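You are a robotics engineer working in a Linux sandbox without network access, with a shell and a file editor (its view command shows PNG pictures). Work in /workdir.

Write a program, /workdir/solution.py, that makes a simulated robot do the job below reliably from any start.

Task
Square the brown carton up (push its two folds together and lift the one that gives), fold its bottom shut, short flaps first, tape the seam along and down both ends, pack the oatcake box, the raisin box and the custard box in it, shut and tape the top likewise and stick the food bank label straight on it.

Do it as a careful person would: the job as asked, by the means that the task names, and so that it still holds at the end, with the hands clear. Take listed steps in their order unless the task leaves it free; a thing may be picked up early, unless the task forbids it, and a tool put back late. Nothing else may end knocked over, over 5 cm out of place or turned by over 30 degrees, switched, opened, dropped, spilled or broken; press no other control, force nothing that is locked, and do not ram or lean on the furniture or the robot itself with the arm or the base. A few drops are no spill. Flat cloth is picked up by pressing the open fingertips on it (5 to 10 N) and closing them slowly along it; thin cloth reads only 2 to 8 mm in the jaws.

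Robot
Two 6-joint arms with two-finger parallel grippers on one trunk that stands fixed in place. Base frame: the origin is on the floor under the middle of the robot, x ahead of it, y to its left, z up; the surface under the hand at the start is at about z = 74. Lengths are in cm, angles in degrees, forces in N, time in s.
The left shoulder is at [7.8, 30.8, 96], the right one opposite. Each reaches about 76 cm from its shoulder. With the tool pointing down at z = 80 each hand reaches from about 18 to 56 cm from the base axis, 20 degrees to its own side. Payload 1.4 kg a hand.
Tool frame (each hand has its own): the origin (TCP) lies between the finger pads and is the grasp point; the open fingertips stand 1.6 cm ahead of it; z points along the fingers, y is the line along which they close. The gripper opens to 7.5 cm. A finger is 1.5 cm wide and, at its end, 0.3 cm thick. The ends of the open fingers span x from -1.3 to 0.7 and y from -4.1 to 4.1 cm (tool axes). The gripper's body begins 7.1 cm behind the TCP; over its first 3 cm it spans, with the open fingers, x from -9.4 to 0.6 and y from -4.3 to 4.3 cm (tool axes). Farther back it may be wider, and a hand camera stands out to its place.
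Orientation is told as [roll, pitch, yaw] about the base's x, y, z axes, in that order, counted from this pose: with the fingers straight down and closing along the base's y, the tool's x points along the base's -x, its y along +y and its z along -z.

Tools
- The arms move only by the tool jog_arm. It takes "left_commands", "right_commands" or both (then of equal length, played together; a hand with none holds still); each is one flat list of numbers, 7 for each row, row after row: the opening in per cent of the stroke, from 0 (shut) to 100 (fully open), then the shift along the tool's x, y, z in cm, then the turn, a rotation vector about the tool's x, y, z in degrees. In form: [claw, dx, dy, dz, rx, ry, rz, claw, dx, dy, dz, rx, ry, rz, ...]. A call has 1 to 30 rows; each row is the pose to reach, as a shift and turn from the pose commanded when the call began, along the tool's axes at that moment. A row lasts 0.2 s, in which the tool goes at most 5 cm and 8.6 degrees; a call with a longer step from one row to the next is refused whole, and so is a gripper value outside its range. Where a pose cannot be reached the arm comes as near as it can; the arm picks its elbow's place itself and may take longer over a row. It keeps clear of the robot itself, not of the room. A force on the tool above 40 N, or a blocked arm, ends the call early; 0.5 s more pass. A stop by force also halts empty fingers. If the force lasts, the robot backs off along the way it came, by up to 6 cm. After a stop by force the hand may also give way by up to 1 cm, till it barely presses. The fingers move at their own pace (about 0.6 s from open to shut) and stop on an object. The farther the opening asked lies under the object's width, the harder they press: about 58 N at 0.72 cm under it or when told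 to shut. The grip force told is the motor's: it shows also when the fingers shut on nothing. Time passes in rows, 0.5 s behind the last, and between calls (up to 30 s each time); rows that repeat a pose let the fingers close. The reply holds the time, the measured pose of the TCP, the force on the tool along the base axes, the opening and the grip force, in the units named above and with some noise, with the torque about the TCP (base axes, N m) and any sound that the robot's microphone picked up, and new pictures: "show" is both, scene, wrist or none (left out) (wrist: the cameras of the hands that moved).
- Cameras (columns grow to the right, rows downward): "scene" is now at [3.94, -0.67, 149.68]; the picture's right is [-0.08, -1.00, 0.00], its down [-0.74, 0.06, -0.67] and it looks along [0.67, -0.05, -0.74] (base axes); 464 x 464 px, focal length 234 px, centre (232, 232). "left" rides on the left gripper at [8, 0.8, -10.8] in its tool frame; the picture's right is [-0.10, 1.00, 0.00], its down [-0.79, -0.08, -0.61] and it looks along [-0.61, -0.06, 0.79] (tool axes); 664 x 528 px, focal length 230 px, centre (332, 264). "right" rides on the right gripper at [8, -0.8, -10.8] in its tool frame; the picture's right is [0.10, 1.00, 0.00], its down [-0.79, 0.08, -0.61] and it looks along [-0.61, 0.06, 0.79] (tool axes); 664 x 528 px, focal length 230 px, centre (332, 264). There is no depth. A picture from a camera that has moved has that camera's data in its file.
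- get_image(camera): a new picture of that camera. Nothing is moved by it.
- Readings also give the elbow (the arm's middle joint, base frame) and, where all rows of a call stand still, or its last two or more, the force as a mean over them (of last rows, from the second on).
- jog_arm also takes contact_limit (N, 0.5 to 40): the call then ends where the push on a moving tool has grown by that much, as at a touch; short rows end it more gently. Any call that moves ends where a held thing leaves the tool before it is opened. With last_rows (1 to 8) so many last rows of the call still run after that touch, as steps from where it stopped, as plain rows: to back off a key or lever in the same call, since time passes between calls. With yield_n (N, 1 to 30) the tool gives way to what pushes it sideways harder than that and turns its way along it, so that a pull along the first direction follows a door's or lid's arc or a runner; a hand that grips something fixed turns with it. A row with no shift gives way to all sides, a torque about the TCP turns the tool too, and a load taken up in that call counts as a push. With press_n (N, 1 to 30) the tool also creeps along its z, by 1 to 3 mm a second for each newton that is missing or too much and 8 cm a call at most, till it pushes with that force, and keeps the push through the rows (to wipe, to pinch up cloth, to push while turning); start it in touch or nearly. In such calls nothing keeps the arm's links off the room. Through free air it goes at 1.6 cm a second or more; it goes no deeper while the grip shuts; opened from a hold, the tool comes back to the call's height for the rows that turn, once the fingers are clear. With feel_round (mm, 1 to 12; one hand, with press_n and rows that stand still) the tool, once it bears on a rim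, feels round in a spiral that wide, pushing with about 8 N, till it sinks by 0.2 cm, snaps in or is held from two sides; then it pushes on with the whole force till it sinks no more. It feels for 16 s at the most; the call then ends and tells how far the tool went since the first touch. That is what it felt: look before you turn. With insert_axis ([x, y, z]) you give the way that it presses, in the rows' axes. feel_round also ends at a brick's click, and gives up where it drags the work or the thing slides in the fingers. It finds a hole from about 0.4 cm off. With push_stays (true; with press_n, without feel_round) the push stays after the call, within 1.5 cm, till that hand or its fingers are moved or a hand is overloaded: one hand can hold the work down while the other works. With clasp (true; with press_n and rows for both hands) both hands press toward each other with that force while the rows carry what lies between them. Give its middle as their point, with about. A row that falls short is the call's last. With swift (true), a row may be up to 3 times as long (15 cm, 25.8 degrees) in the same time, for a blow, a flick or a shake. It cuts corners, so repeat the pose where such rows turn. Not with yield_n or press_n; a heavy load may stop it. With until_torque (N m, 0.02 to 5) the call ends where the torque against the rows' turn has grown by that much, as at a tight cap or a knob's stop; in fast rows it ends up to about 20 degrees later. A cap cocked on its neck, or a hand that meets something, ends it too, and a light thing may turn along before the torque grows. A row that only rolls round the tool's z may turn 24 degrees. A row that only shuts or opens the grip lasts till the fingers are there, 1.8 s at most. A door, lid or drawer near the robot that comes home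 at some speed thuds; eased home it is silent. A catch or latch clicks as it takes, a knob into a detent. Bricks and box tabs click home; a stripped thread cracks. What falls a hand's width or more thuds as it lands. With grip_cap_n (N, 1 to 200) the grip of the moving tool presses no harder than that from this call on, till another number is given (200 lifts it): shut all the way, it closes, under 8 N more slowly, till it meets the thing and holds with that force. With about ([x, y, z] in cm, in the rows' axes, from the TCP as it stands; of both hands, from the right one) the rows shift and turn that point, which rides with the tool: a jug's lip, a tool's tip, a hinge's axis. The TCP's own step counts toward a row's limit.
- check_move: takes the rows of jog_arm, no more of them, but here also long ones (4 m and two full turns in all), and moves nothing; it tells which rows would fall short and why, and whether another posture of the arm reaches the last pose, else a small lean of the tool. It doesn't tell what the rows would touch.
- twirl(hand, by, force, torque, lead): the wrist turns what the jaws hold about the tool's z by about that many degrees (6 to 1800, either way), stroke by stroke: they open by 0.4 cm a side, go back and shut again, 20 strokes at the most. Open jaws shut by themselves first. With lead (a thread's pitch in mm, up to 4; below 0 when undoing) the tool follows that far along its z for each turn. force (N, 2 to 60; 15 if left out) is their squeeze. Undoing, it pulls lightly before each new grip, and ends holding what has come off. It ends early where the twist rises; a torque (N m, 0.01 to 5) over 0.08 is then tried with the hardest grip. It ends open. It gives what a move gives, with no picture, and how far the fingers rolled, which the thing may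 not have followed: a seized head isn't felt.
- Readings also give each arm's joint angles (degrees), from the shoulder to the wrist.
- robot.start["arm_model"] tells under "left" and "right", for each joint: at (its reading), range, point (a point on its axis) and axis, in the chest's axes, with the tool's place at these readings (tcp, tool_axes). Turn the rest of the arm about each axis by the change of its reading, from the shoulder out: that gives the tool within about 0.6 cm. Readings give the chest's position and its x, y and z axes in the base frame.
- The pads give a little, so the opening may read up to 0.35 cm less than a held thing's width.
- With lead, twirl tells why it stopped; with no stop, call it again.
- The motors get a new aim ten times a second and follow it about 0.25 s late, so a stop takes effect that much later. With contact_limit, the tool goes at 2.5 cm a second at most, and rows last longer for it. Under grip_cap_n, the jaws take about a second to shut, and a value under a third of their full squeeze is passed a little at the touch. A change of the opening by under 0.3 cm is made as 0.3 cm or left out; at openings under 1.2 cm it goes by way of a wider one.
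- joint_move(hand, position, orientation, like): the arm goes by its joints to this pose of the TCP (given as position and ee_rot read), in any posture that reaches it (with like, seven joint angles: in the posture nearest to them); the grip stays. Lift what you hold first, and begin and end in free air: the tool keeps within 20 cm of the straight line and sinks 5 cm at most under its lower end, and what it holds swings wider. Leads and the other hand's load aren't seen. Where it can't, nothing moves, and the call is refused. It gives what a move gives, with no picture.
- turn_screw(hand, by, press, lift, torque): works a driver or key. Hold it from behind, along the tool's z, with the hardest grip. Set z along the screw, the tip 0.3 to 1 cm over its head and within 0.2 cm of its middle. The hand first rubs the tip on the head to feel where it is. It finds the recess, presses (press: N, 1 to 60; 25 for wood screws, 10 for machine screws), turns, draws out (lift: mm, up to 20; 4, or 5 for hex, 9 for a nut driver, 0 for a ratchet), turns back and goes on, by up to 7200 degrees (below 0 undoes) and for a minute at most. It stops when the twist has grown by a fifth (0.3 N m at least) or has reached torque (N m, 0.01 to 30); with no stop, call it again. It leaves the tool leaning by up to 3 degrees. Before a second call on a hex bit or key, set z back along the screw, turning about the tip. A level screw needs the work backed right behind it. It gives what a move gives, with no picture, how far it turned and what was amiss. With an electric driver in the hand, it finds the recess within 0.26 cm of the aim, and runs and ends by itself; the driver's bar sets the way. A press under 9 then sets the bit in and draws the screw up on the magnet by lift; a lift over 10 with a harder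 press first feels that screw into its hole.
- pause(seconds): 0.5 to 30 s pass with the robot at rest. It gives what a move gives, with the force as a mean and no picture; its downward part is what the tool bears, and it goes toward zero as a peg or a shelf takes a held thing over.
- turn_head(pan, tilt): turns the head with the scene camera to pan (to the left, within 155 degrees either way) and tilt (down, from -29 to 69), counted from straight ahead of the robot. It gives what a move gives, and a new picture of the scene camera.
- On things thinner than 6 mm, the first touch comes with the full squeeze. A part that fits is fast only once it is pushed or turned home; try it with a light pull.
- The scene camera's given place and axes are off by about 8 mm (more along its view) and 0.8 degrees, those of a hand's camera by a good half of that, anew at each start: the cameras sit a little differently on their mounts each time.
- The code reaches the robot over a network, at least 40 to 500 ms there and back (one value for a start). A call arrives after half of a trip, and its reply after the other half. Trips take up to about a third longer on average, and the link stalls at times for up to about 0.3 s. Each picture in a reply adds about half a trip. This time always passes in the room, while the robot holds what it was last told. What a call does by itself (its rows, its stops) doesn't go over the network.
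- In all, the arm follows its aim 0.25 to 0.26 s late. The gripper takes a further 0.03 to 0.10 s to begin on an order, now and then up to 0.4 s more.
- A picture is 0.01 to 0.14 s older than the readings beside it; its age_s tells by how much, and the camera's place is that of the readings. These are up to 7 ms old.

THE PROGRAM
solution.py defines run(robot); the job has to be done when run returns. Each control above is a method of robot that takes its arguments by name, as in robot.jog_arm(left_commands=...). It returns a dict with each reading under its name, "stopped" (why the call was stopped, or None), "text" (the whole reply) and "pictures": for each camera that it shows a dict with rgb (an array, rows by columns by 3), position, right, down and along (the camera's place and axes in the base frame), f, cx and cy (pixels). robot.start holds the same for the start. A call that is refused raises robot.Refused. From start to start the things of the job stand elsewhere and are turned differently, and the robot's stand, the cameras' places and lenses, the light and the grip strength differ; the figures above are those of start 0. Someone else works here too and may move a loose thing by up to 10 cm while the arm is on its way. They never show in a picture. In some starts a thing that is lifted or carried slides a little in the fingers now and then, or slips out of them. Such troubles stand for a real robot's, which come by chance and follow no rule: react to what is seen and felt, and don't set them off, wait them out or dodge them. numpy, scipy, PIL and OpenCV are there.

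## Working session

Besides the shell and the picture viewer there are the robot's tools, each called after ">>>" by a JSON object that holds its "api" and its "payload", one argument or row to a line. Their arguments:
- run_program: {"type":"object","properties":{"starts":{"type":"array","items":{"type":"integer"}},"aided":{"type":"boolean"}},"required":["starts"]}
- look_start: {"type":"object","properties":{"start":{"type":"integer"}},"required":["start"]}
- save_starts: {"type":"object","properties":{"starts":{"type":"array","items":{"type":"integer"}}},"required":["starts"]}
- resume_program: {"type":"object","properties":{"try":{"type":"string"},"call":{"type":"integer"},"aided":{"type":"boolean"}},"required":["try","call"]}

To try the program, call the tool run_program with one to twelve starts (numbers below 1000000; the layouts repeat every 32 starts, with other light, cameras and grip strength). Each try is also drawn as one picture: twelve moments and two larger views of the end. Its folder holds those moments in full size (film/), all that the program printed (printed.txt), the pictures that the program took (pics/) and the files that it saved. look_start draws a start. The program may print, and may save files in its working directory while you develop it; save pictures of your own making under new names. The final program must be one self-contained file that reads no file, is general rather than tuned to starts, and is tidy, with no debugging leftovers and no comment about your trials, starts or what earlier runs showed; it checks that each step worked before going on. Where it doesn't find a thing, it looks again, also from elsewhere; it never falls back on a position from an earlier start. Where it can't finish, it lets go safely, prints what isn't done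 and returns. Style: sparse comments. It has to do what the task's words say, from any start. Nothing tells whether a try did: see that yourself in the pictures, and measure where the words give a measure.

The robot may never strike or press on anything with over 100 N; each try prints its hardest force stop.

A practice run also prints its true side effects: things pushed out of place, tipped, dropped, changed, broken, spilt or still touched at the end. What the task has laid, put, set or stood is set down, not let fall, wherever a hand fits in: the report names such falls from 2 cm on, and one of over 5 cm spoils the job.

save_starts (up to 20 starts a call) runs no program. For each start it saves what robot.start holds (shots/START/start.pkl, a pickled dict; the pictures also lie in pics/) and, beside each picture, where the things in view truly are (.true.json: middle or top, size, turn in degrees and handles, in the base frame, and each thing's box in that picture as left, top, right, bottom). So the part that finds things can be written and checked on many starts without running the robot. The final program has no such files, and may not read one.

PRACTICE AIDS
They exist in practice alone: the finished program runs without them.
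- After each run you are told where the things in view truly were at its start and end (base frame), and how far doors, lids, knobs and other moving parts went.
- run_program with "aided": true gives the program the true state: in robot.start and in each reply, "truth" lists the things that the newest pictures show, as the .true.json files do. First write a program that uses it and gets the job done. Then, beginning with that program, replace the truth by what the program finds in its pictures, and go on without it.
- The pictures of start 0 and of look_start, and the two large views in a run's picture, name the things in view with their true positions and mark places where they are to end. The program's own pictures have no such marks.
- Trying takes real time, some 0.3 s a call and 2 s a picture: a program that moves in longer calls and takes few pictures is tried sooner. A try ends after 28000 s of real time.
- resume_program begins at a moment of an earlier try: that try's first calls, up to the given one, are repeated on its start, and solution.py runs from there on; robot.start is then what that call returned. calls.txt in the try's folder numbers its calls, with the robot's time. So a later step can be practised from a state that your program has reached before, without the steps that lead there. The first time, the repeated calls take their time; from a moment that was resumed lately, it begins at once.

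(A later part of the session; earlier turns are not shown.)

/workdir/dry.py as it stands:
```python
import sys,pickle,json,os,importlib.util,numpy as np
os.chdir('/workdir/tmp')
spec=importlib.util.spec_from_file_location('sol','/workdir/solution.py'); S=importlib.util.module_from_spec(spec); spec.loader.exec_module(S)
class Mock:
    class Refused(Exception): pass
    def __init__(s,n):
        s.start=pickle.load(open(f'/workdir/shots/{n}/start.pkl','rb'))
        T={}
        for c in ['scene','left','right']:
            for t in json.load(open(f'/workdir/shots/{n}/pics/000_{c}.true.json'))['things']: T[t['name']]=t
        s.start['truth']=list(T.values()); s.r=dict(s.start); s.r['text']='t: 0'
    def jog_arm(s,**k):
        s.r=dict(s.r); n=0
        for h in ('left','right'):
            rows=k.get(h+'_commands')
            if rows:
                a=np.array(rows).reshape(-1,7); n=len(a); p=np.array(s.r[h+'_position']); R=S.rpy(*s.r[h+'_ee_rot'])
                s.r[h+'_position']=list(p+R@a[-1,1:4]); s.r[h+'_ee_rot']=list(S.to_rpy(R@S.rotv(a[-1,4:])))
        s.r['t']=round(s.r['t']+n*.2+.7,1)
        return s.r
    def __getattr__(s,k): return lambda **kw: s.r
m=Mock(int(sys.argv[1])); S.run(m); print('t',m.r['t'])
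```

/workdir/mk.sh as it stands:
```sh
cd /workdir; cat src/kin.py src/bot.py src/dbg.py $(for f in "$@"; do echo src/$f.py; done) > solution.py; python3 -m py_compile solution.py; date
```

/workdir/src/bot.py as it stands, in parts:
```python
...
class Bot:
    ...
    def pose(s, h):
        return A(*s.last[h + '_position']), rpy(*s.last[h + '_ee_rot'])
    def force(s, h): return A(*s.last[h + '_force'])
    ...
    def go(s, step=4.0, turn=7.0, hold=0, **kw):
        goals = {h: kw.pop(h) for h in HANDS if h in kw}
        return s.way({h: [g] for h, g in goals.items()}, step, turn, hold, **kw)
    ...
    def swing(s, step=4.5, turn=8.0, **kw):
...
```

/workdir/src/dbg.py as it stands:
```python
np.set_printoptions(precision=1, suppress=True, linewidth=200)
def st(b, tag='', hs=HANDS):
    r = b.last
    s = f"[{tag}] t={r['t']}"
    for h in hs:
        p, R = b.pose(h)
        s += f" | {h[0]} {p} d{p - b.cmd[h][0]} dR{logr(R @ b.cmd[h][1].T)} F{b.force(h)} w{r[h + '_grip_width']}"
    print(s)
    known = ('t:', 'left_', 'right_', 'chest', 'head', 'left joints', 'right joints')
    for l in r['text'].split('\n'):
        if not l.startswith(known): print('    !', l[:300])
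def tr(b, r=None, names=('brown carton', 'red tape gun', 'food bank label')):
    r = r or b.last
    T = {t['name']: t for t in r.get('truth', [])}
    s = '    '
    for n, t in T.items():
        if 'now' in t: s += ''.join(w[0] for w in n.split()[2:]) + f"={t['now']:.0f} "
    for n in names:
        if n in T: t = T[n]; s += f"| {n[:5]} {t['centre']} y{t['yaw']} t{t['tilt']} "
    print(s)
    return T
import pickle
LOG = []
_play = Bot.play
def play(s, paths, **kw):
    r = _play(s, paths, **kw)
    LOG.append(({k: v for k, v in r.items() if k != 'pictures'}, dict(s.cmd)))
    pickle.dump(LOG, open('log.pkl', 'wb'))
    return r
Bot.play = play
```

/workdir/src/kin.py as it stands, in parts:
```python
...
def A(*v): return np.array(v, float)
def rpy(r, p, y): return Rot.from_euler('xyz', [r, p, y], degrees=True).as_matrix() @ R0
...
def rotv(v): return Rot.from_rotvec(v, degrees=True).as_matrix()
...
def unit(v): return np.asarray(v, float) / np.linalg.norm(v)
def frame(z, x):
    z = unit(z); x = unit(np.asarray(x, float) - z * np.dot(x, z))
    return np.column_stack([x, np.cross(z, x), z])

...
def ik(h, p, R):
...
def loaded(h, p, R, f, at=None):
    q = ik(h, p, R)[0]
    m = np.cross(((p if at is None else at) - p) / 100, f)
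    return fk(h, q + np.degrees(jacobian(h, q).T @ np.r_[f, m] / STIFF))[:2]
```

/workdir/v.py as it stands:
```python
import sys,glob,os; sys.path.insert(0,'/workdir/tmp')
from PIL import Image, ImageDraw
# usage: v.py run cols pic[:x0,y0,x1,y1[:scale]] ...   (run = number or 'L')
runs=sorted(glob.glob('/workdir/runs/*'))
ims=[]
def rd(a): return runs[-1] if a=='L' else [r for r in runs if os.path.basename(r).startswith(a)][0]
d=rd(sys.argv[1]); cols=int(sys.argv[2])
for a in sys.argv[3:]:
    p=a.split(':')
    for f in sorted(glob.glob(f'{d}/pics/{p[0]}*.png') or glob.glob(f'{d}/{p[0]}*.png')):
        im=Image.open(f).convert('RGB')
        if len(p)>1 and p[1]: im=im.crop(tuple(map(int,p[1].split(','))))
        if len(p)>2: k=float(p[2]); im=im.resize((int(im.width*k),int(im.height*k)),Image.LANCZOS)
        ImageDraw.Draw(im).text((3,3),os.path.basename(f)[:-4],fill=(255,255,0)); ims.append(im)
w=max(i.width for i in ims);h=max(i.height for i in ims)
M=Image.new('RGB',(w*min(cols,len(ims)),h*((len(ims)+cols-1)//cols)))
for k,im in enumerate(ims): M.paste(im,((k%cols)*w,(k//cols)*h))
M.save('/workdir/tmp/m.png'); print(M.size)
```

View /workdir/tmp/m.png

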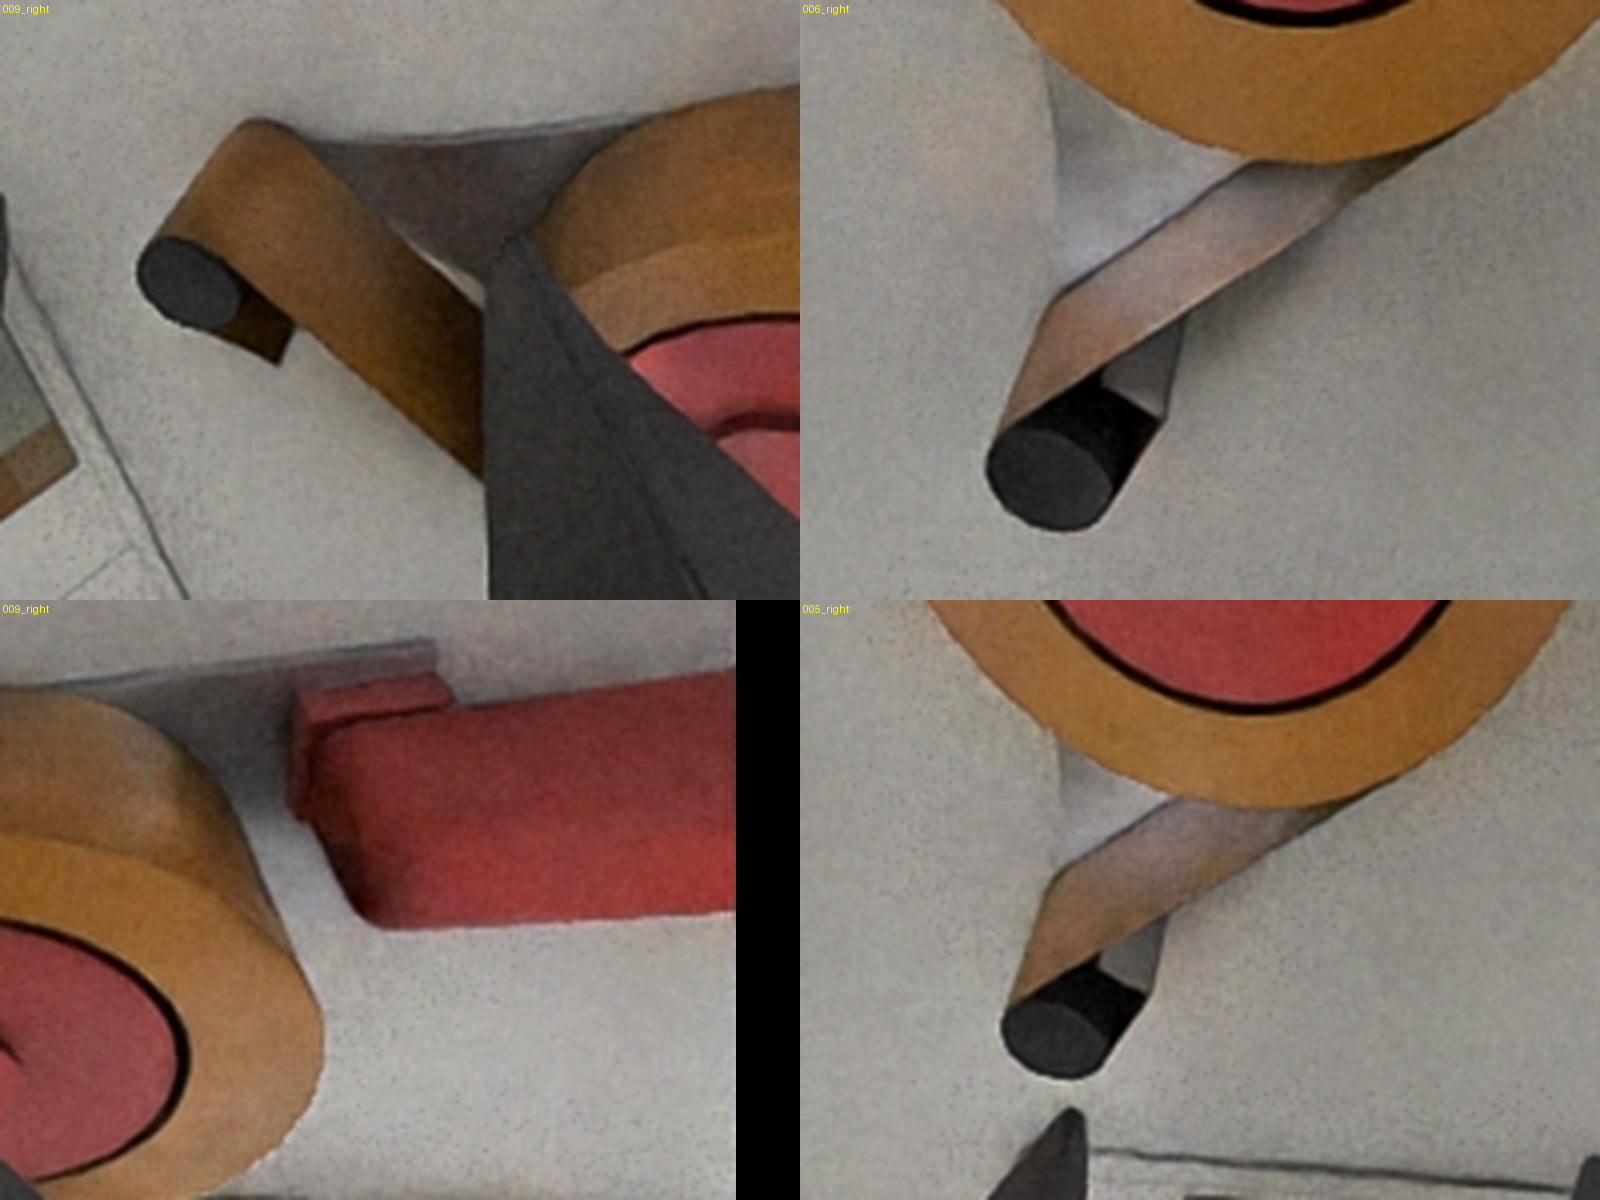

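```bash
cd /workdir && cat > tmp/gm.py <<'E'
import json,numpy as np
np.set_printoptions(precision=1,suppress=True)
g=[t for c in ['scene','right'] for t in json.load(open(f'shots/2/pics/000_{c}.true.json'))['things'] if 'gun' in t['name']][0]; print(g)
c=np.array(g['centre']);a=np.radians(g['yaw']);Rg=np.array([[np.cos(a),-np.sin(a),0],[np.sin(a),np.cos(a),0],[0,0,1]])
def bp(n,u,v,z):
    j=json.load(open(f'runs/003_start2/pics/{n}.json'))
    if n=='x':print(j)
    d=np.array(j['along'])+np.array(j['right'])*(u-j['cx'])/j['f']+np.array(j['down'])*(v-j['cy'])/j['f']
    p=np.array(j['position']);return Rg.T@(p+d*(z-p[2])/d[2]-c)
print(json.load(open('runs/003_start2/pics/005_right.json')))
for tag,n,u,v,z in [('roller','005_right',266,206,79.5),('roller','006_right',262,190,79.5),('roller','009_right',317,251,79.5),('tail','005_right',290,198,79.3),('tail','006_right',291,174,79.3),('tail','009_right',340,271,79.3),
 ('hub','005_right',308,45,79.8),('rollL','005_right',204,20,79.3),('rollR','005_right',411,20,79.3),('rollF','005_right',312,152,79.3),('hub','009_right',458,300,79.8),('hand0','009_right',572,262,78.5),('plate','009_right',589,190,74.3)]:
    print(tag,n,bp(n,u,v,z))
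print(Rg.T@(np.array(g['handles'][0])-c))
E
python3 tmp/gm.py; python3 v.py 003 2 002_right 001_right 002_scene::1.4 001_scene::1.4
```

```text
{'name': 'red tape gun', 'centre': [43.4, -49.6, 76.9], 'size': [30.7, 12.5, 5.8], 'yaw': 10.0, 'tilt': 0, 'foot_top_z': [74.0, 79.8], 'handles': [[34.5, -52.9, 76.9]], 'box': [275, 179, 317, 221]}
{'position': [42.69, -46.19, 95.87], 'right': [-0.0849, 0.9957, -0.0377], 'down': [0.587, 0.0806, 0.8055], 'along': [0.8051, 0.0462, -0.5914], 'f': 230.4, 'cx': 332.0, 'cy': 264.0, 'age_s': 0.036}
roller 005_right [13.  -4.3  2.6]
roller 006_right [12.2 -3.9  2.6]
roller 009_right [13.5 -5.4  2.6]
tail 005_right [12.4 -2.   2.4]
tail 006_right [11.2 -1.5  2.4]
tail 009_right [12.5 -2.8  2.4]
hub 005_right [2.6 1.4 2.9]
rollL 005_right [ 1.3 -3.8  2.4]
rollR 005_right [2.2 6.6 2.4]
rollF 005_right [8.4 0.6 2.4]
hub 009_right [3.6 0.8 2.9]
hand0 009_right [-2.9 -1.   1.6]
plate 009_right [-4.6 -3.3 -2.6]
[-9.3 -1.7  0. ]
(1328, 1298)
```

View /workdir/tmp/m.png

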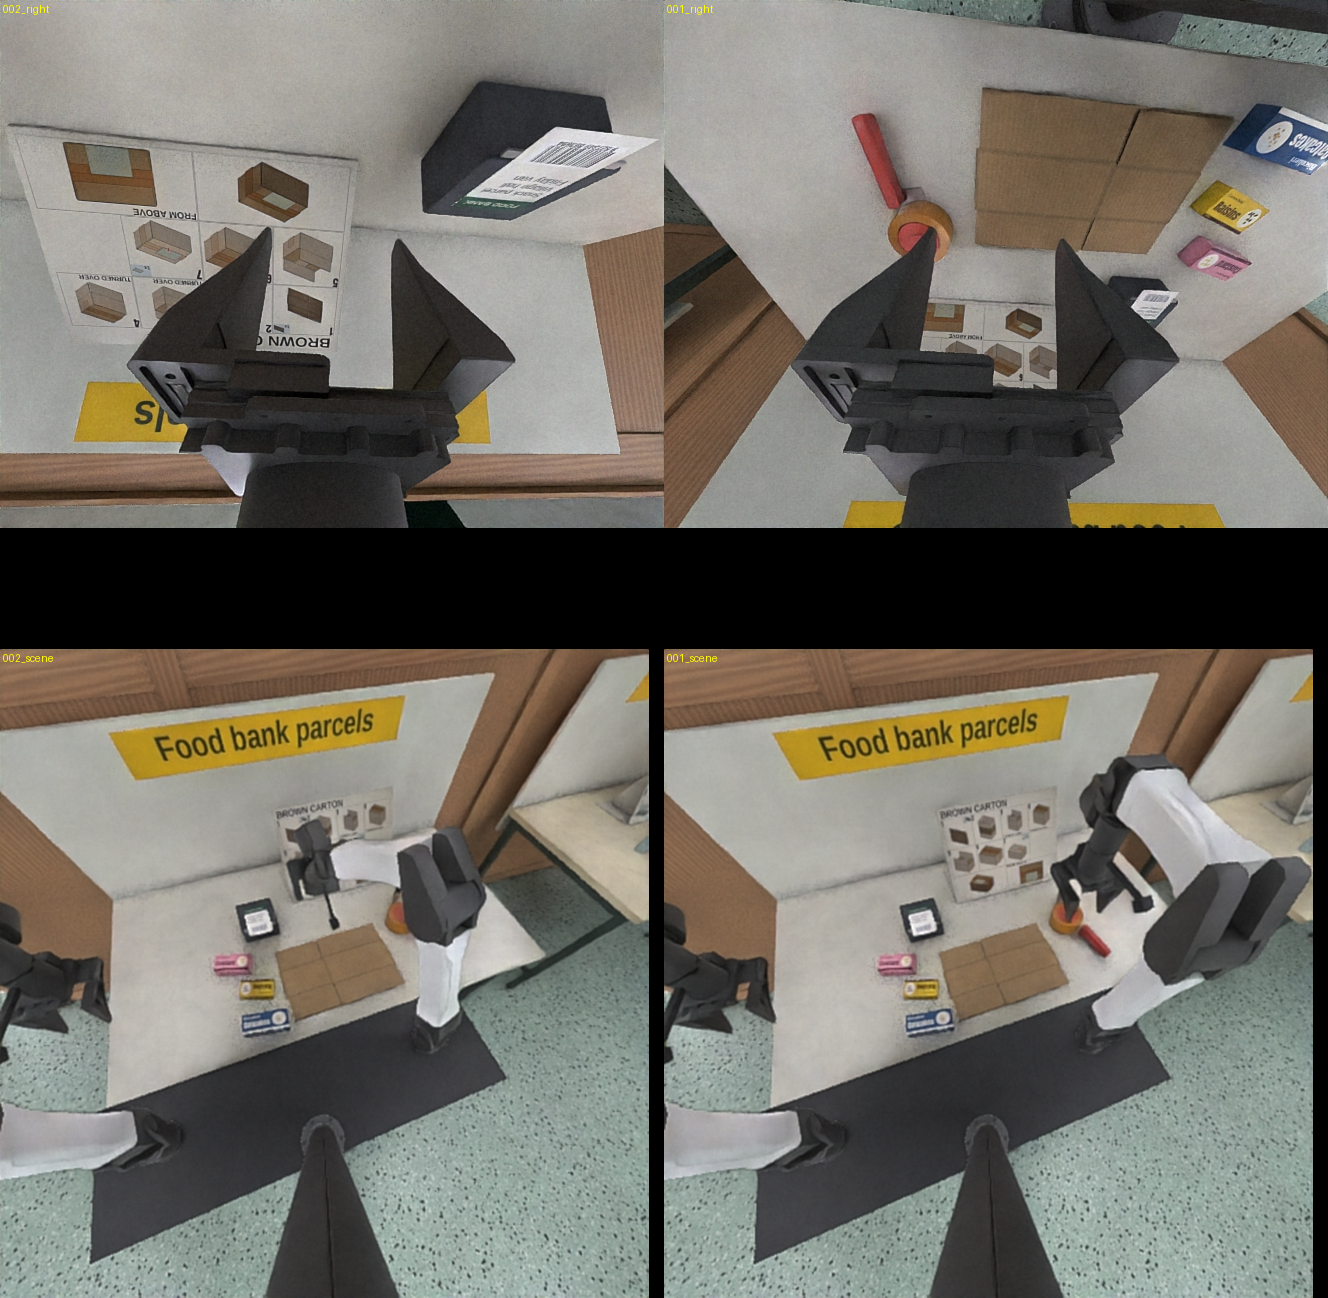

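```bash
cd /workdir && cat > tmp/gk.py <<'E'
import sys,json; sys.path.insert(0,'src')
from kin import *
np.set_printoptions(precision=0,suppress=True,linewidth=200)
def truth(n):
    T={}
    for c in ['left','right','scene']:
        for t in json.load(open(f'/workdir/shots/{n}/pics/000_{c}.true.json'))['things']: T[t['name']]=t
    return T
if __name__=='__main__':
  for n in range(32):
    T=truth(n); g=T.get('red tape gun'); c=T['brown carton']
    if not g: print(n,'nogun'); continue
    a=np.radians(g['yaw']+10); xg=A(np.cos(a),np.sin(a),0); p=A(*g['handles'][0])+2*xg
    s=f"{n:2d} c{A(*c['centre'][:2])} {c['yaw']:4.0f} h{p[:2]} {g['yaw']:4.0f} |"
    for sg in (1,-1):
        for gam in (90,60,45,30):
            z=np.cos(np.radians(gam))*xg-np.sin(np.radians(gam))*Z
            q,m=ik('right',p,frame(z,sg*(xg+Z*(gam<90))))
            s+=f" {m:4.0f}"
        s+=' |'
    print(s)
E
python3 tmp/gk.py
```

```text
0 nogun
1 nogun
 2 c[ 37. -12.]  -90 h[ 36. -52.]   10 |    0   10   13   12 |   47   57   47   32 |
 3 c[47. -8.]  -90 h[ 46. -47.]   10 |  -15   -9  -11  -18 |   35   66   54   42 |
4 nogun
5 nogun
 6 c[47. -2.]  -90 h[ 46. -42.]   10 |  -21  -17  -19  -26 |   38   64   51   41 |
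7 nogun
 8 c[38. -4.]  -60 h[ 35. -40.]   11 |  -15   -5   -4   -7 |   55   36   26   19 |
 9 c[ 46. -17.]  -54 h[ 47. -56.]   24 |   10   18   20   21 |   26   49   45   29 |
10 c[41. -7.]  -90 h[ 41. -47.]   10 |  -11   -4   -4   -9 |   44   58   48   38 |
11 nogun
12 c[ 42. -18.]  -90 h[ 41. -57.]   10 |    1    8    9    7 |   35   59   47   32 |
13 c[ 42. -18.]  -90 h[ 41. -57.]   10 |    1    8    9    7 |   35   59   47   32 |
14 c[ 42. -18.]  -90 h[ 41. -57.]   10 |    1    8    9    7 |   35   59   47   32 |
15 nogunTraceback (most recent call last):
  File "/workdir/tmp/gk.py", line 11, in <module>
    T=truth(n); g=T.get('red tape gun'); c=T['brown carton']
                                           ~^^^^^^^^^^^^^^^^
KeyError: 'brown carton'
```

```bash
cd /workdir && cat > src/exp4.py <<'E'
TIP = 1.6
def tip(h, p, R, f=(0, 0, 0), c=0, dy=0):
    return (*loaded(h, A(*p) - TIP * R[:, 2] - dy * R[:, 1], R, A(*f), A(*p)), c)
L = lambda p, R, f=(0, 0, 0), c=0, dy=0: tip('left', p, R, f, c, dy)
GAM = np.radians(60)
GT = frame(A(np.cos(GAM), 0, -np.sin(GAM)), A(1, 0, 1))
ROLLER = A(20.5, -7.3, 0)
def gun(p, lean, f=(0, 0, 0), w=3.0):
    G = rotv([-lean, 0, 0]) @ np.column_stack([-Z, -Y, -X])
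    t = A(*p) - G @ ROLLER
    R = G @ GT
    t, R = loaded('right', t, R, A(0, 0, w), t + G @ A(8, 0, 0))
    return (*loaded('right', t, R, A(*f), A(*p)), 0)
def say(b, tag):
    p, R = b.pose('right')
    print(tag, p + R @ GT.T @ ROLLER, b.force('right'), b.last['right_grip_width'], [l[:200] for l in b.last['text'].split('\n') if not l.startswith(('t:', 'left_', 'right_', 'chest', 'head', 'left joints', 'right joints'))], end=''); tr(b)
def run(robot):
    b = Bot(robot)
    G = rotv([0, 0, 20]); p = A(39.5, -57.9, 76.9) + G @ A(2, 0, 0)
    R = G @ GT
    b.swing(right=(p + A(0, 0, 10), R, 90), left=L((42, -5, 88), rpy(0, -35, -90)))
    b.go(right=(p - A(0, 0, 0.8), R, 90), step=2, hold=1, show='wrist'); say(b, 'at')
    b.go(right=(p - A(0, 0, 0.8), R, 0), hold=2); say(b, 'grip')
    b.go(right=(p + A(0, 0, 14), R, 0), step=2, hold=3, show='both'); say(b, 'lift'); st(b, '', ['right'])
    b.swing(right=gun((46, -38, 90), 37), step=3, turn=6)
    b.go(right=gun((46, -38, 80), 37), left=L((38, -12, 74.5), rpy(0, -35, -90), (0, 0, -12)), step=1.5, hold=2, show='both'); say(b, 'over'); st(b, '', ['right'])
    b.go(right=gun((46, -38, 76), 37, (0, 0, -6)), left=b.cmd['left'], step=1, hold=2, show='both'); say(b, 'press')
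    b.go(right=gun((46, -26, 76), 37, (0, 0, -6)), left=b.cmd['left'], step=1, hold=2, show='both'); say(b, 'drag')
    b.go(right=gun((46, -26, 81), 37), left=b.cmd['left'], step=1, hold=2, show='both'); say(b, 'up')
    b.go(right=gun((46, -26, 88), 37), left=b.cmd['left'], step=1, hold=2, show='both'); say(b, 'up')
E
sh mk.sh exp4; python3 dry.py 13 | grep -E "UNREACH|^t "
```

```text
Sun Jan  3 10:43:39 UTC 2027
t 36.3
```

>>> {"api": "run_program", "payload": {
  "starts": [13],
  "aided": true
}}

```text
start 13: the program ran to its end; ended at 42 s after 11 calls; force stops 0; side effects: wj carton left bottom is still touched; wj gun is still touched; picture: runs/015_start13/film.png
truly, at the start (base frame, cm): brown carton middle [42.0, -17.5, 74.2], turned -90.0 degrees; oatcake box middle [28.8, 11.6, 76.0], turned -104.0 degrees; brown carton inside top [37.5, -17.5, 81.8], turned -90.0 degrees; raisin box middle [41.0, 5.0, 75.8], turned -94.0 degrees; custard box middle [51.6, 9.0, 76.1], turned 53.0 degrees; food bank label middle [64.0, -5.0, 81.5], turned -90.0 degrees; brown carton front bottom flap middle [33.1, -17.5, 74.2], turned to 0.0 degrees (shut 90.0, open 0.0); brown carton left bottom flap middle [33.5, -14.0, 74.8], turned to 0.0 degrees (shut 90.0, open 0.0); brown carton back bottom flap middle [33.1, -32.5, 75.1], turned to 0.0 degrees (shut 90.0, open 0.0); brown carton left wall middle [42.0, -14.0, 74.8], turned to 2.0 degrees (shut 90.0, open 0.0); brown carton back wall middle [42.0, -32.5, 75.1], turned to 178.0 degrees (shut 90.0, open 0.0); brown carton left top flap middle [50.5, -14.0, 74.8], turned to 0.0 degrees (shut 90.0, open 0.0); brown carton front top flap middle [50.9, -17.5, 74.2], turned to 0.0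 degrees (shut 90.0, open 0.0); brown carton back top flap middle [50.9, -32.5, 75.1], turned to 0.0 degrees (shut 90.0, open 0.0); label feeder middle [66.6, -5.0, 77.7], turned -90.0 degrees; red tape gun middle [48.4, -54.6, 76.9], turned 10.0 degrees
truly, at the end (base frame, cm): brown carton middle [42.5, -19.2, 74.2], turned -90.0 degrees; oatcake box middle [28.8, 11.6, 76.0], turned -104.0 degrees; brown carton inside top [38.0, -19.2, 81.8], turned -90.0 degrees; raisin box middle [41.0, 5.0, 75.8], turned -94.0 degrees; food bank label middle [64.0, -5.0, 81.5], turned -90.0 degrees; brown carton left bottom flap middle [34.0, -15.7, 74.8], turned to 0.2 degrees (shut 90.0, open 0.0); brown carton left wall middle [42.5, -15.7, 74.8], turned to 2.0 degrees (shut 90.0, open 0.0); red tape gun middle [46.2, -24.7, 102.0], turned -86.0 degrees; brown carton front bottom flap middle [33.6, -19.2, 74.2], turned to 0.1 degrees (shut 90.0, open 0.0); brown carton left top flap middle [51.0, -15.7, 74.8], turned to 0.0 degrees (shut 90.0, open 0.0); brown carton front top flap middle [51.3, -19.2, 74.2], turned to 0.0 degrees (shut 90.0, open 0.0); brown carton back bottom flap middle [33.6, -34.2, 75.1], turned to 0.0 degrees (shut 90.0, open 0.0); brown carton back wall middle [42.5, -34.2, 75.1], turned to 178.0 degrees (shut 90.0, open 0.0); label feeder middle [66.6, -5.0, 77.7], turned -90.0 degrees; brown carton back top flap middle [51.4, -34.2, 75.1], turned to 0.0 degrees (shut 90.0, open 0.0)
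truly, parts that move: brown carton front bottom flap turns from 90 (shut) to 0 (open) degrees: 0 at the start, 0 to 0.1 on the way, 0.1 at the end; brown carton left bottom flap turns from 90 (shut) to 0 (open) degrees: 0 at the start, 0 to 0.2 on the way, 0.2 at the end; brown carton back bottom flap turns from 90 (shut) to 0 (open) degrees: 0 at the start, 0 to 0 on the way, 0 at the end; brown carton left wall turns from 90 (shut) to 0 (open) degrees: 2 at the start, 2 to 2 on the way, 2 at the end; brown carton back wall turns from 90 (shut) to 0 (open) degrees: 178 at the start, 178 to 178 on the way, 178 at the end; brown carton left top flap turns from 90 (shut) to 0 (open) degrees: 0 at the start, 0 to 0 on the way, 0 at the end; brown carton front top flap turns from 90 (shut) to 0 (open) degrees: 0 at the start, 0 to 0 on the way, 0 at the end; brown carton back top flap turns from 90 (shut) to 0 (open) degrees: 0 at the start, 0 to 0 on the way, 0 at the end
at [ 63.2 -57.3  76.5] [-0.8 -0.6  2.6] 6.8 []    lw=2 ltf=0 lbf=0 rw=2 ftf=0 fbf=0 rbf=-0 rtf=-0 bw=178 | brown [42.0, -17.5, 74.2] y-90.0 t0 | red t [48.4, -54.6, 76.9] y10.0 t0 | food  [64.0, -5.0, 81.5] y-90.0 t0 
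grip [ 63.3 -57.7  76.7] [-0.1  1.2  3. ] 2.18 []    lw=2 ltf=0 lbf=0 rw=2 ftf=0 fbf=0 rbf=-0 rtf=-0 bw=178 | brown [42.0, -17.5, 74.2] y-90.0 t0 | red t [48.0, -53.8, 76.9] y20.0 t1 | food  [64.0, -5.0, 81.5] y-90.0 t0 
lift [ 61.7 -56.9  85.8] [ 0.9 -0.1 -5.9] 2.18 []    lw=2 ltf=0 lbf=0 ftf=0 fbf=0 rw=2 rbf=-0 bw=178 | brown [42.0, -17.5, 74.2] y-90.0 t0 | red t [46.4, -53.0, 87.5] y20.0 t5 | food  [64.0, -5.0, 81.5] y-90.0 t0 
[] t=12.5 | r [ 40.1 -56.9  87.9] d[-1.3  0.3 -3. ] dR[ 0.9  5.5 -0.4] F[ 0.9 -0.1 -5.9] w2.18
over [ 45.2 -37.4  79.4] [ 0.2 -0.5 -1.6] 2.18 []    lbf=0 lw=2 fbf=0 ltf=0 ftf=0 bw=178 btf=0 bbf=0 | brown [42.4, -19.1, 74.2] y-90.0 t0 | red t [45.8, -37.0, 95.4] y-86.0 t91 | food  [64.0, -5.0, 81.5] y-90.0 t0 
[] t=26.4 | r [ 45.6 -31.2 100.3] d[-1.   0.4 -2.6] dR[1.7 5.4 0.9] F[ 0.2 -0.5 -1.6] w2.18
press [ 44.4 -37.5  74.8] [-0.6  0.6  3.4] 2.18 []    lbf=0 lw=2 fbf=0 ltf=0 ftf=0 bw=178 btf=0 bbf=0 | brown [42.5, -19.2, 74.2] y-90.0 t0 | red t [45.4, -37.1, 90.9] y-87.0 t90 | food  [64.0, -5.0, 81.5] y-90.0 t0 
drag [ 44.4 -26.9  74.9] [-2.5 -3.5  0. ] 2.18 []    lbf=0 lw=2 fbf=0 ltf=0 ftf=0 bw=178 btf=0 bbf=0 | brown [42.5, -19.2, 74.2] y-90.0 t0 | red t [45.4, -26.1, 90.7] y-88.0 t90 | food  [64.0, -5.0, 81.5] y-90.0 t0 
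up [ 45.3 -25.5  79.4] [ 0.6 -1.1 -5.6] 2.18 []    lbf=0 lw=2 fbf=0 ltf=0 ftf=0 bbf=0 bw=178 btf=0 | brown [42.5, -19.2, 74.2] y-90.0 t0 | red t [46.0, -25.0, 95.2] y-87.0 t91 | food  [64.0, -5.0, 81.5] y-90.0 t0 
up [ 45.5 -25.3  86.3] [ 0.4 -1.  -6. ] 2.18 []    lbf=0 lw=2 fbf=0 ltf=0 ftf=0 bbf=0 bw=178 btf=0 | brown [42.5, -19.2, 74.2] y-90.0 t0 | red t [46.2, -24.7, 102.0] y-86.0 t91 | food  [64.0, -5.0, 81.5] y-90.0 t0
```

```bash
cd /workdir && ls runs/015*/pics | grep png | tr '\n' ' '; python3 v.py L 2 008_left 009_left 010_left 011_left 009_right 011_right
```

```text
000_left.png 000_right.png 000_scene.png 002_right.png 005_right.png 005_scene.png 009_left.png 009_right.png 009_scene.png 010_left.png 010_right.png 010_scene.png 011_left.png 011_right.png 011_scene.png 012_left.png 012_right.png 012_scene.png 013_left.png 013_right.png 013_scene.png (1328, 1584)
```

View /workdir/tmp/m.png

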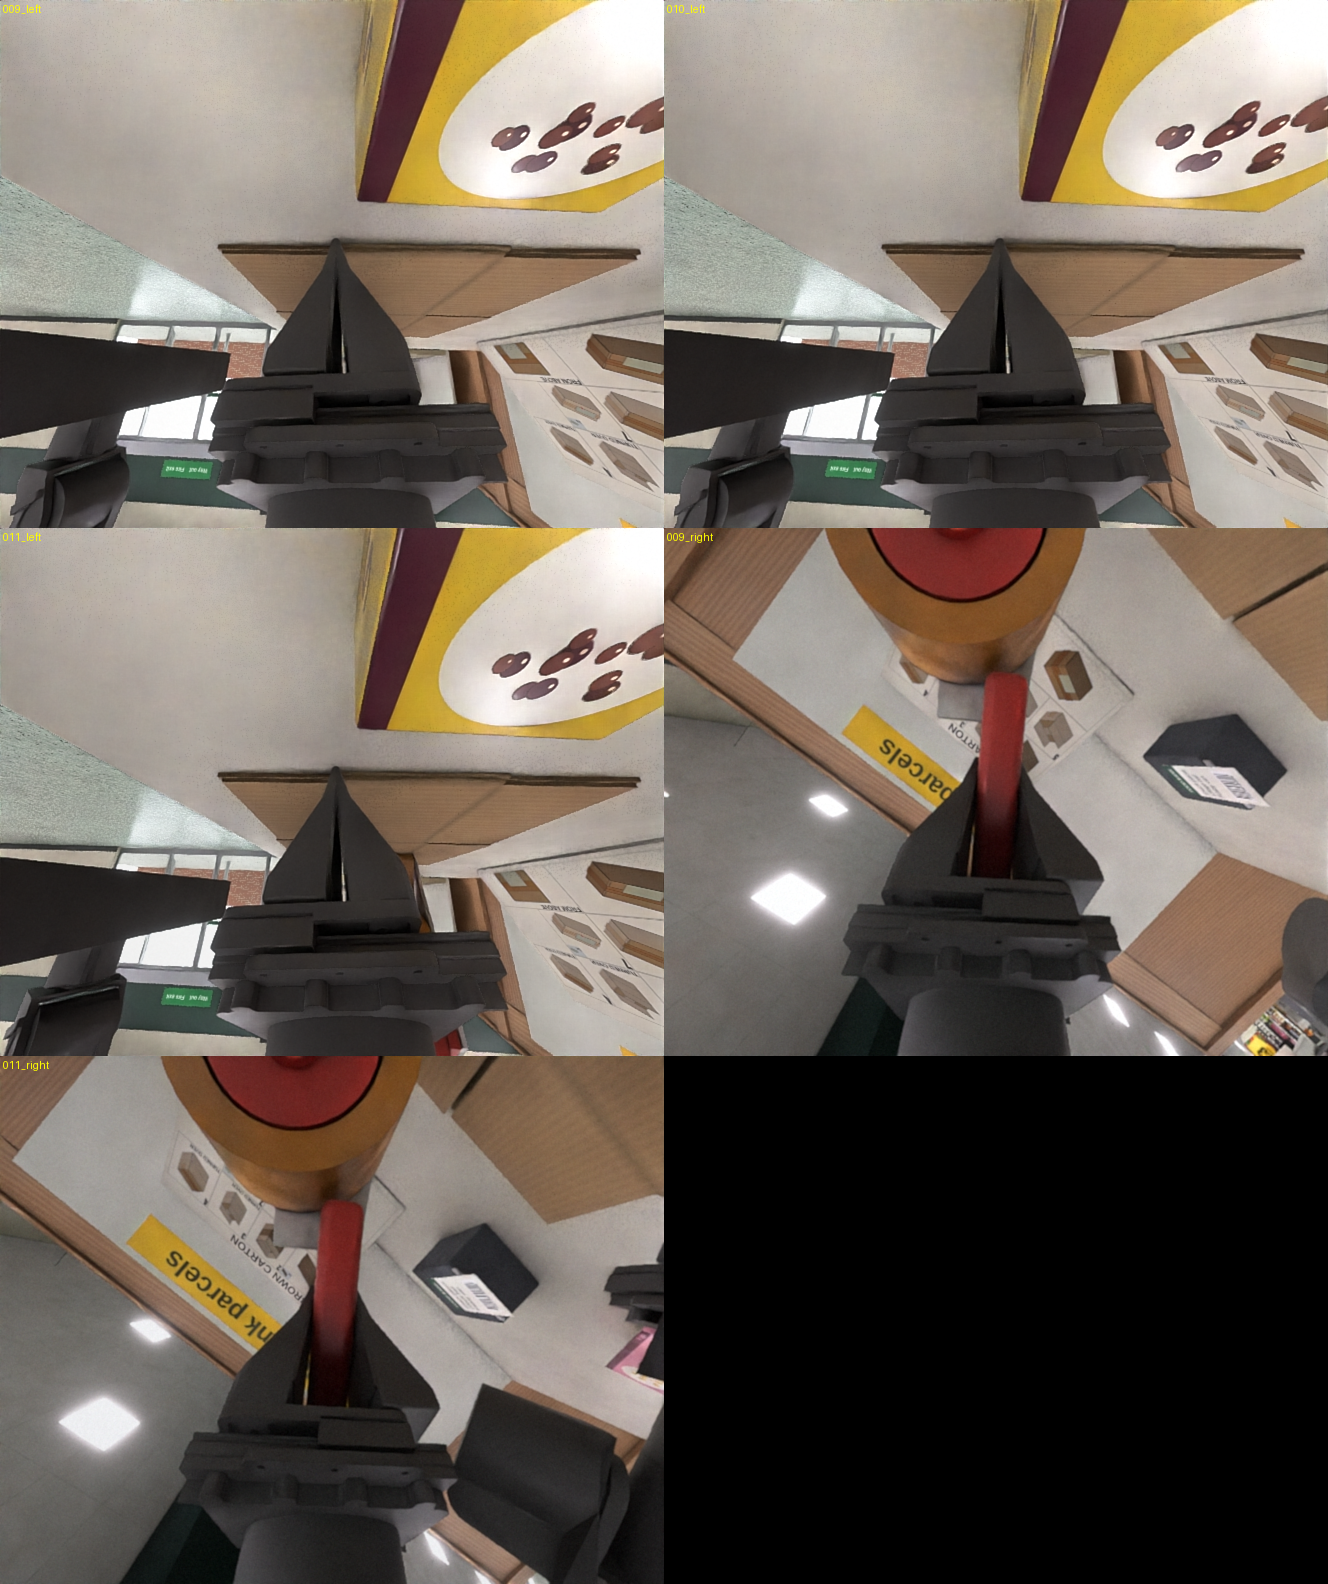

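```bash
cd /workdir && python3 v.py L 3 009_scene:230,150,400,290:3 010_scene:230,150,400,290:3 011_scene:230,150,400,290:3 012_scene:230,150,400,290:3 013_scene:230,150,400,290:3 013_right:0,0,664,528:0.77
```

```text
(1533, 840)
```

View /workdir/tmp/m.png

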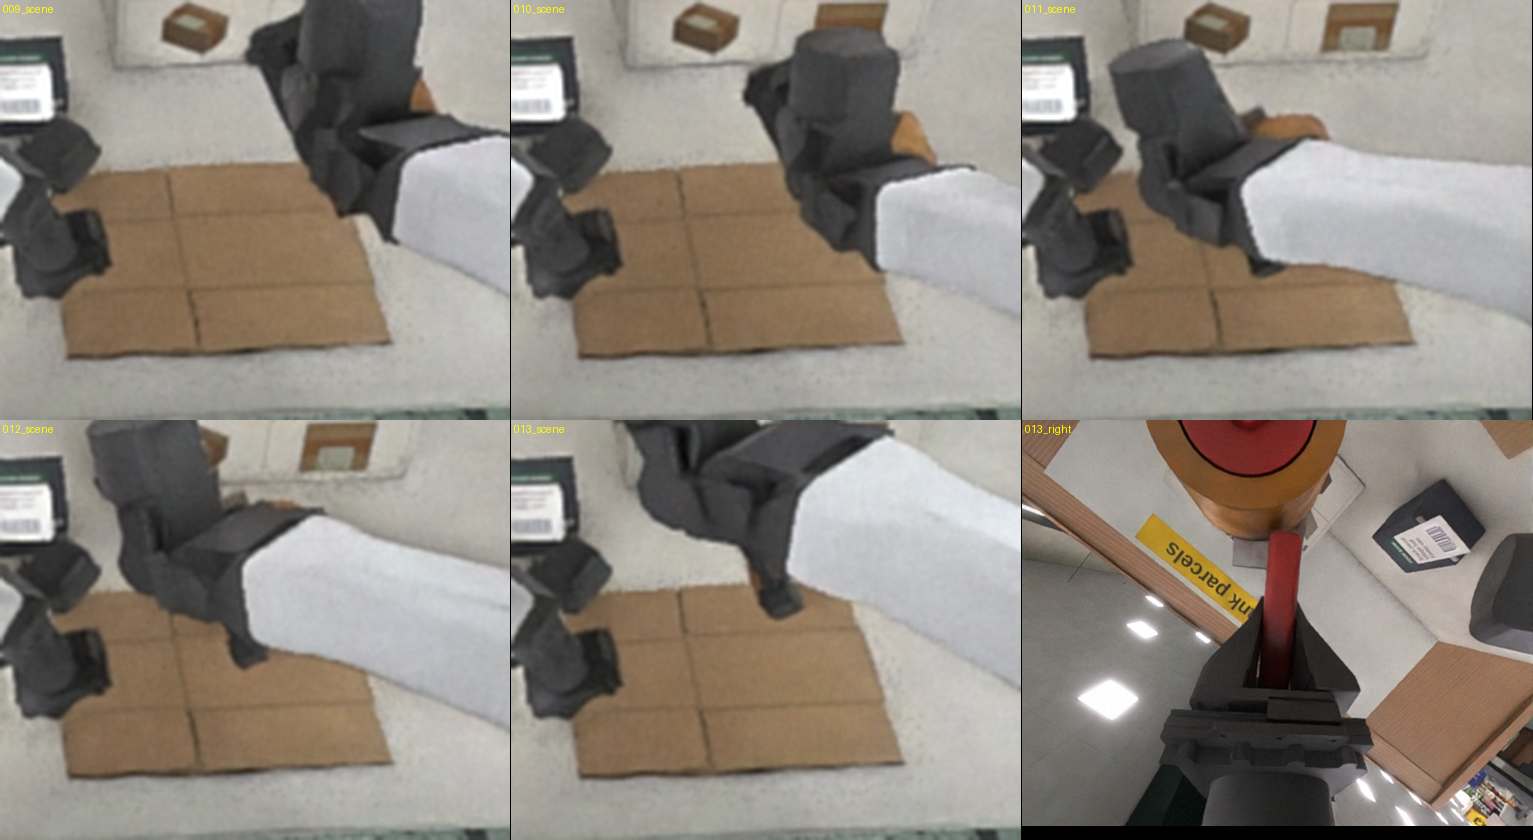

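View /workdir/runs/015_start13/film.png

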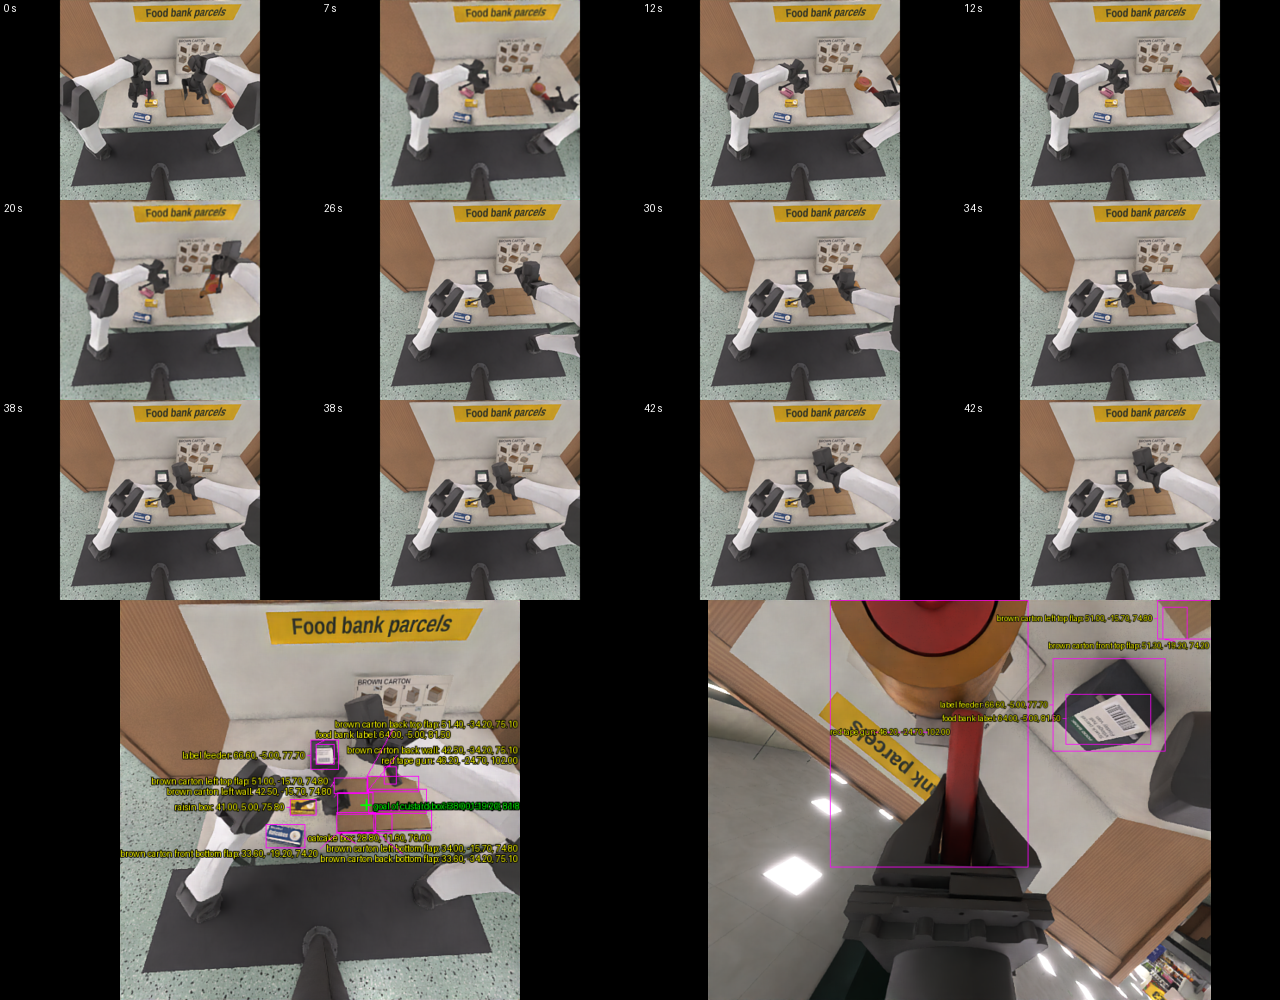

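```bash
cd /workdir && cat runs/015*/calls.txt | cut -c1-100; cat >> src/kin.py <<'E'

CAM = {'left': A(8, 0.8, -10.8), 'right': A(8, -0.8, -10.8)}
def view(h, eye, target, off=16):
    d = unit(A(*target) - A(*eye)); best = None
    for a in range(0, 360, 10):
        R = frame(d, A(0.3, 0.1, 1) if abs(d[2]) < 0.9 else X) @ rotv([0, 0, a]) @ rotv([0, off, 0])
        p = A(*eye) - R @ CAM[h]
        q, m = ik(h, p, R)
        score = min(m, 15) - abs(q[5]) / 20 + min(0, p[2] - 80) * 5
        if best is None or score > best[0]: best = score, p, R
    return best[1:]
E
sed -n '1,/^def run/p' src/exp4.py | sed '$d' > src/gunlib.py
cat > src/exp5.py <<'E'
def run(robot):
    b = Bot(robot)
    b.go(left=(b.cmd['left'][0] + A(0, 0, 10), b.cmd['left'][1], 100), right=gun((46, -34, 82), 37))
    b.swing(left=(*view('left', (40, -3, 90), (46, -32, 77)), 100), show='wrist')
    for lean, y in ((37, -38), (5, -38), (65, -36)):
        b.go(right=gun((46, y, 80), lean), step=2)
        b.go(right=gun((46, y, 76), lean, (0, 0, -12)), step=1, hold=4); say(b, 'press')
        b.go(right=gun((46, y + 7, 76), lean, (0, 0, -12)), step=0.6, hold=1); say(b, 'drag'); robot.get_image(camera='left')
        b.go(right=gun((46, y + 7, 81), lean), step=1, hold=2); say(b, 'up'); robot.get_image(camera='left')
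E
sh mk.sh gunlib exp5
```

```text
1 5.0 s jog_arm
2 7.3 s jog_arm
3 9.4 s jog_arm
4 12.5 s jog_arm
5 19.8 s jog_arm
6 22.3 s jog_arm
7 26.4 s jog_arm
8 30.0 s jog_arm
9 34.5 s jog_arm
10 38.1 s jog_arm
11 41.6 s jog_arm
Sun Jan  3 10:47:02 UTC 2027
```

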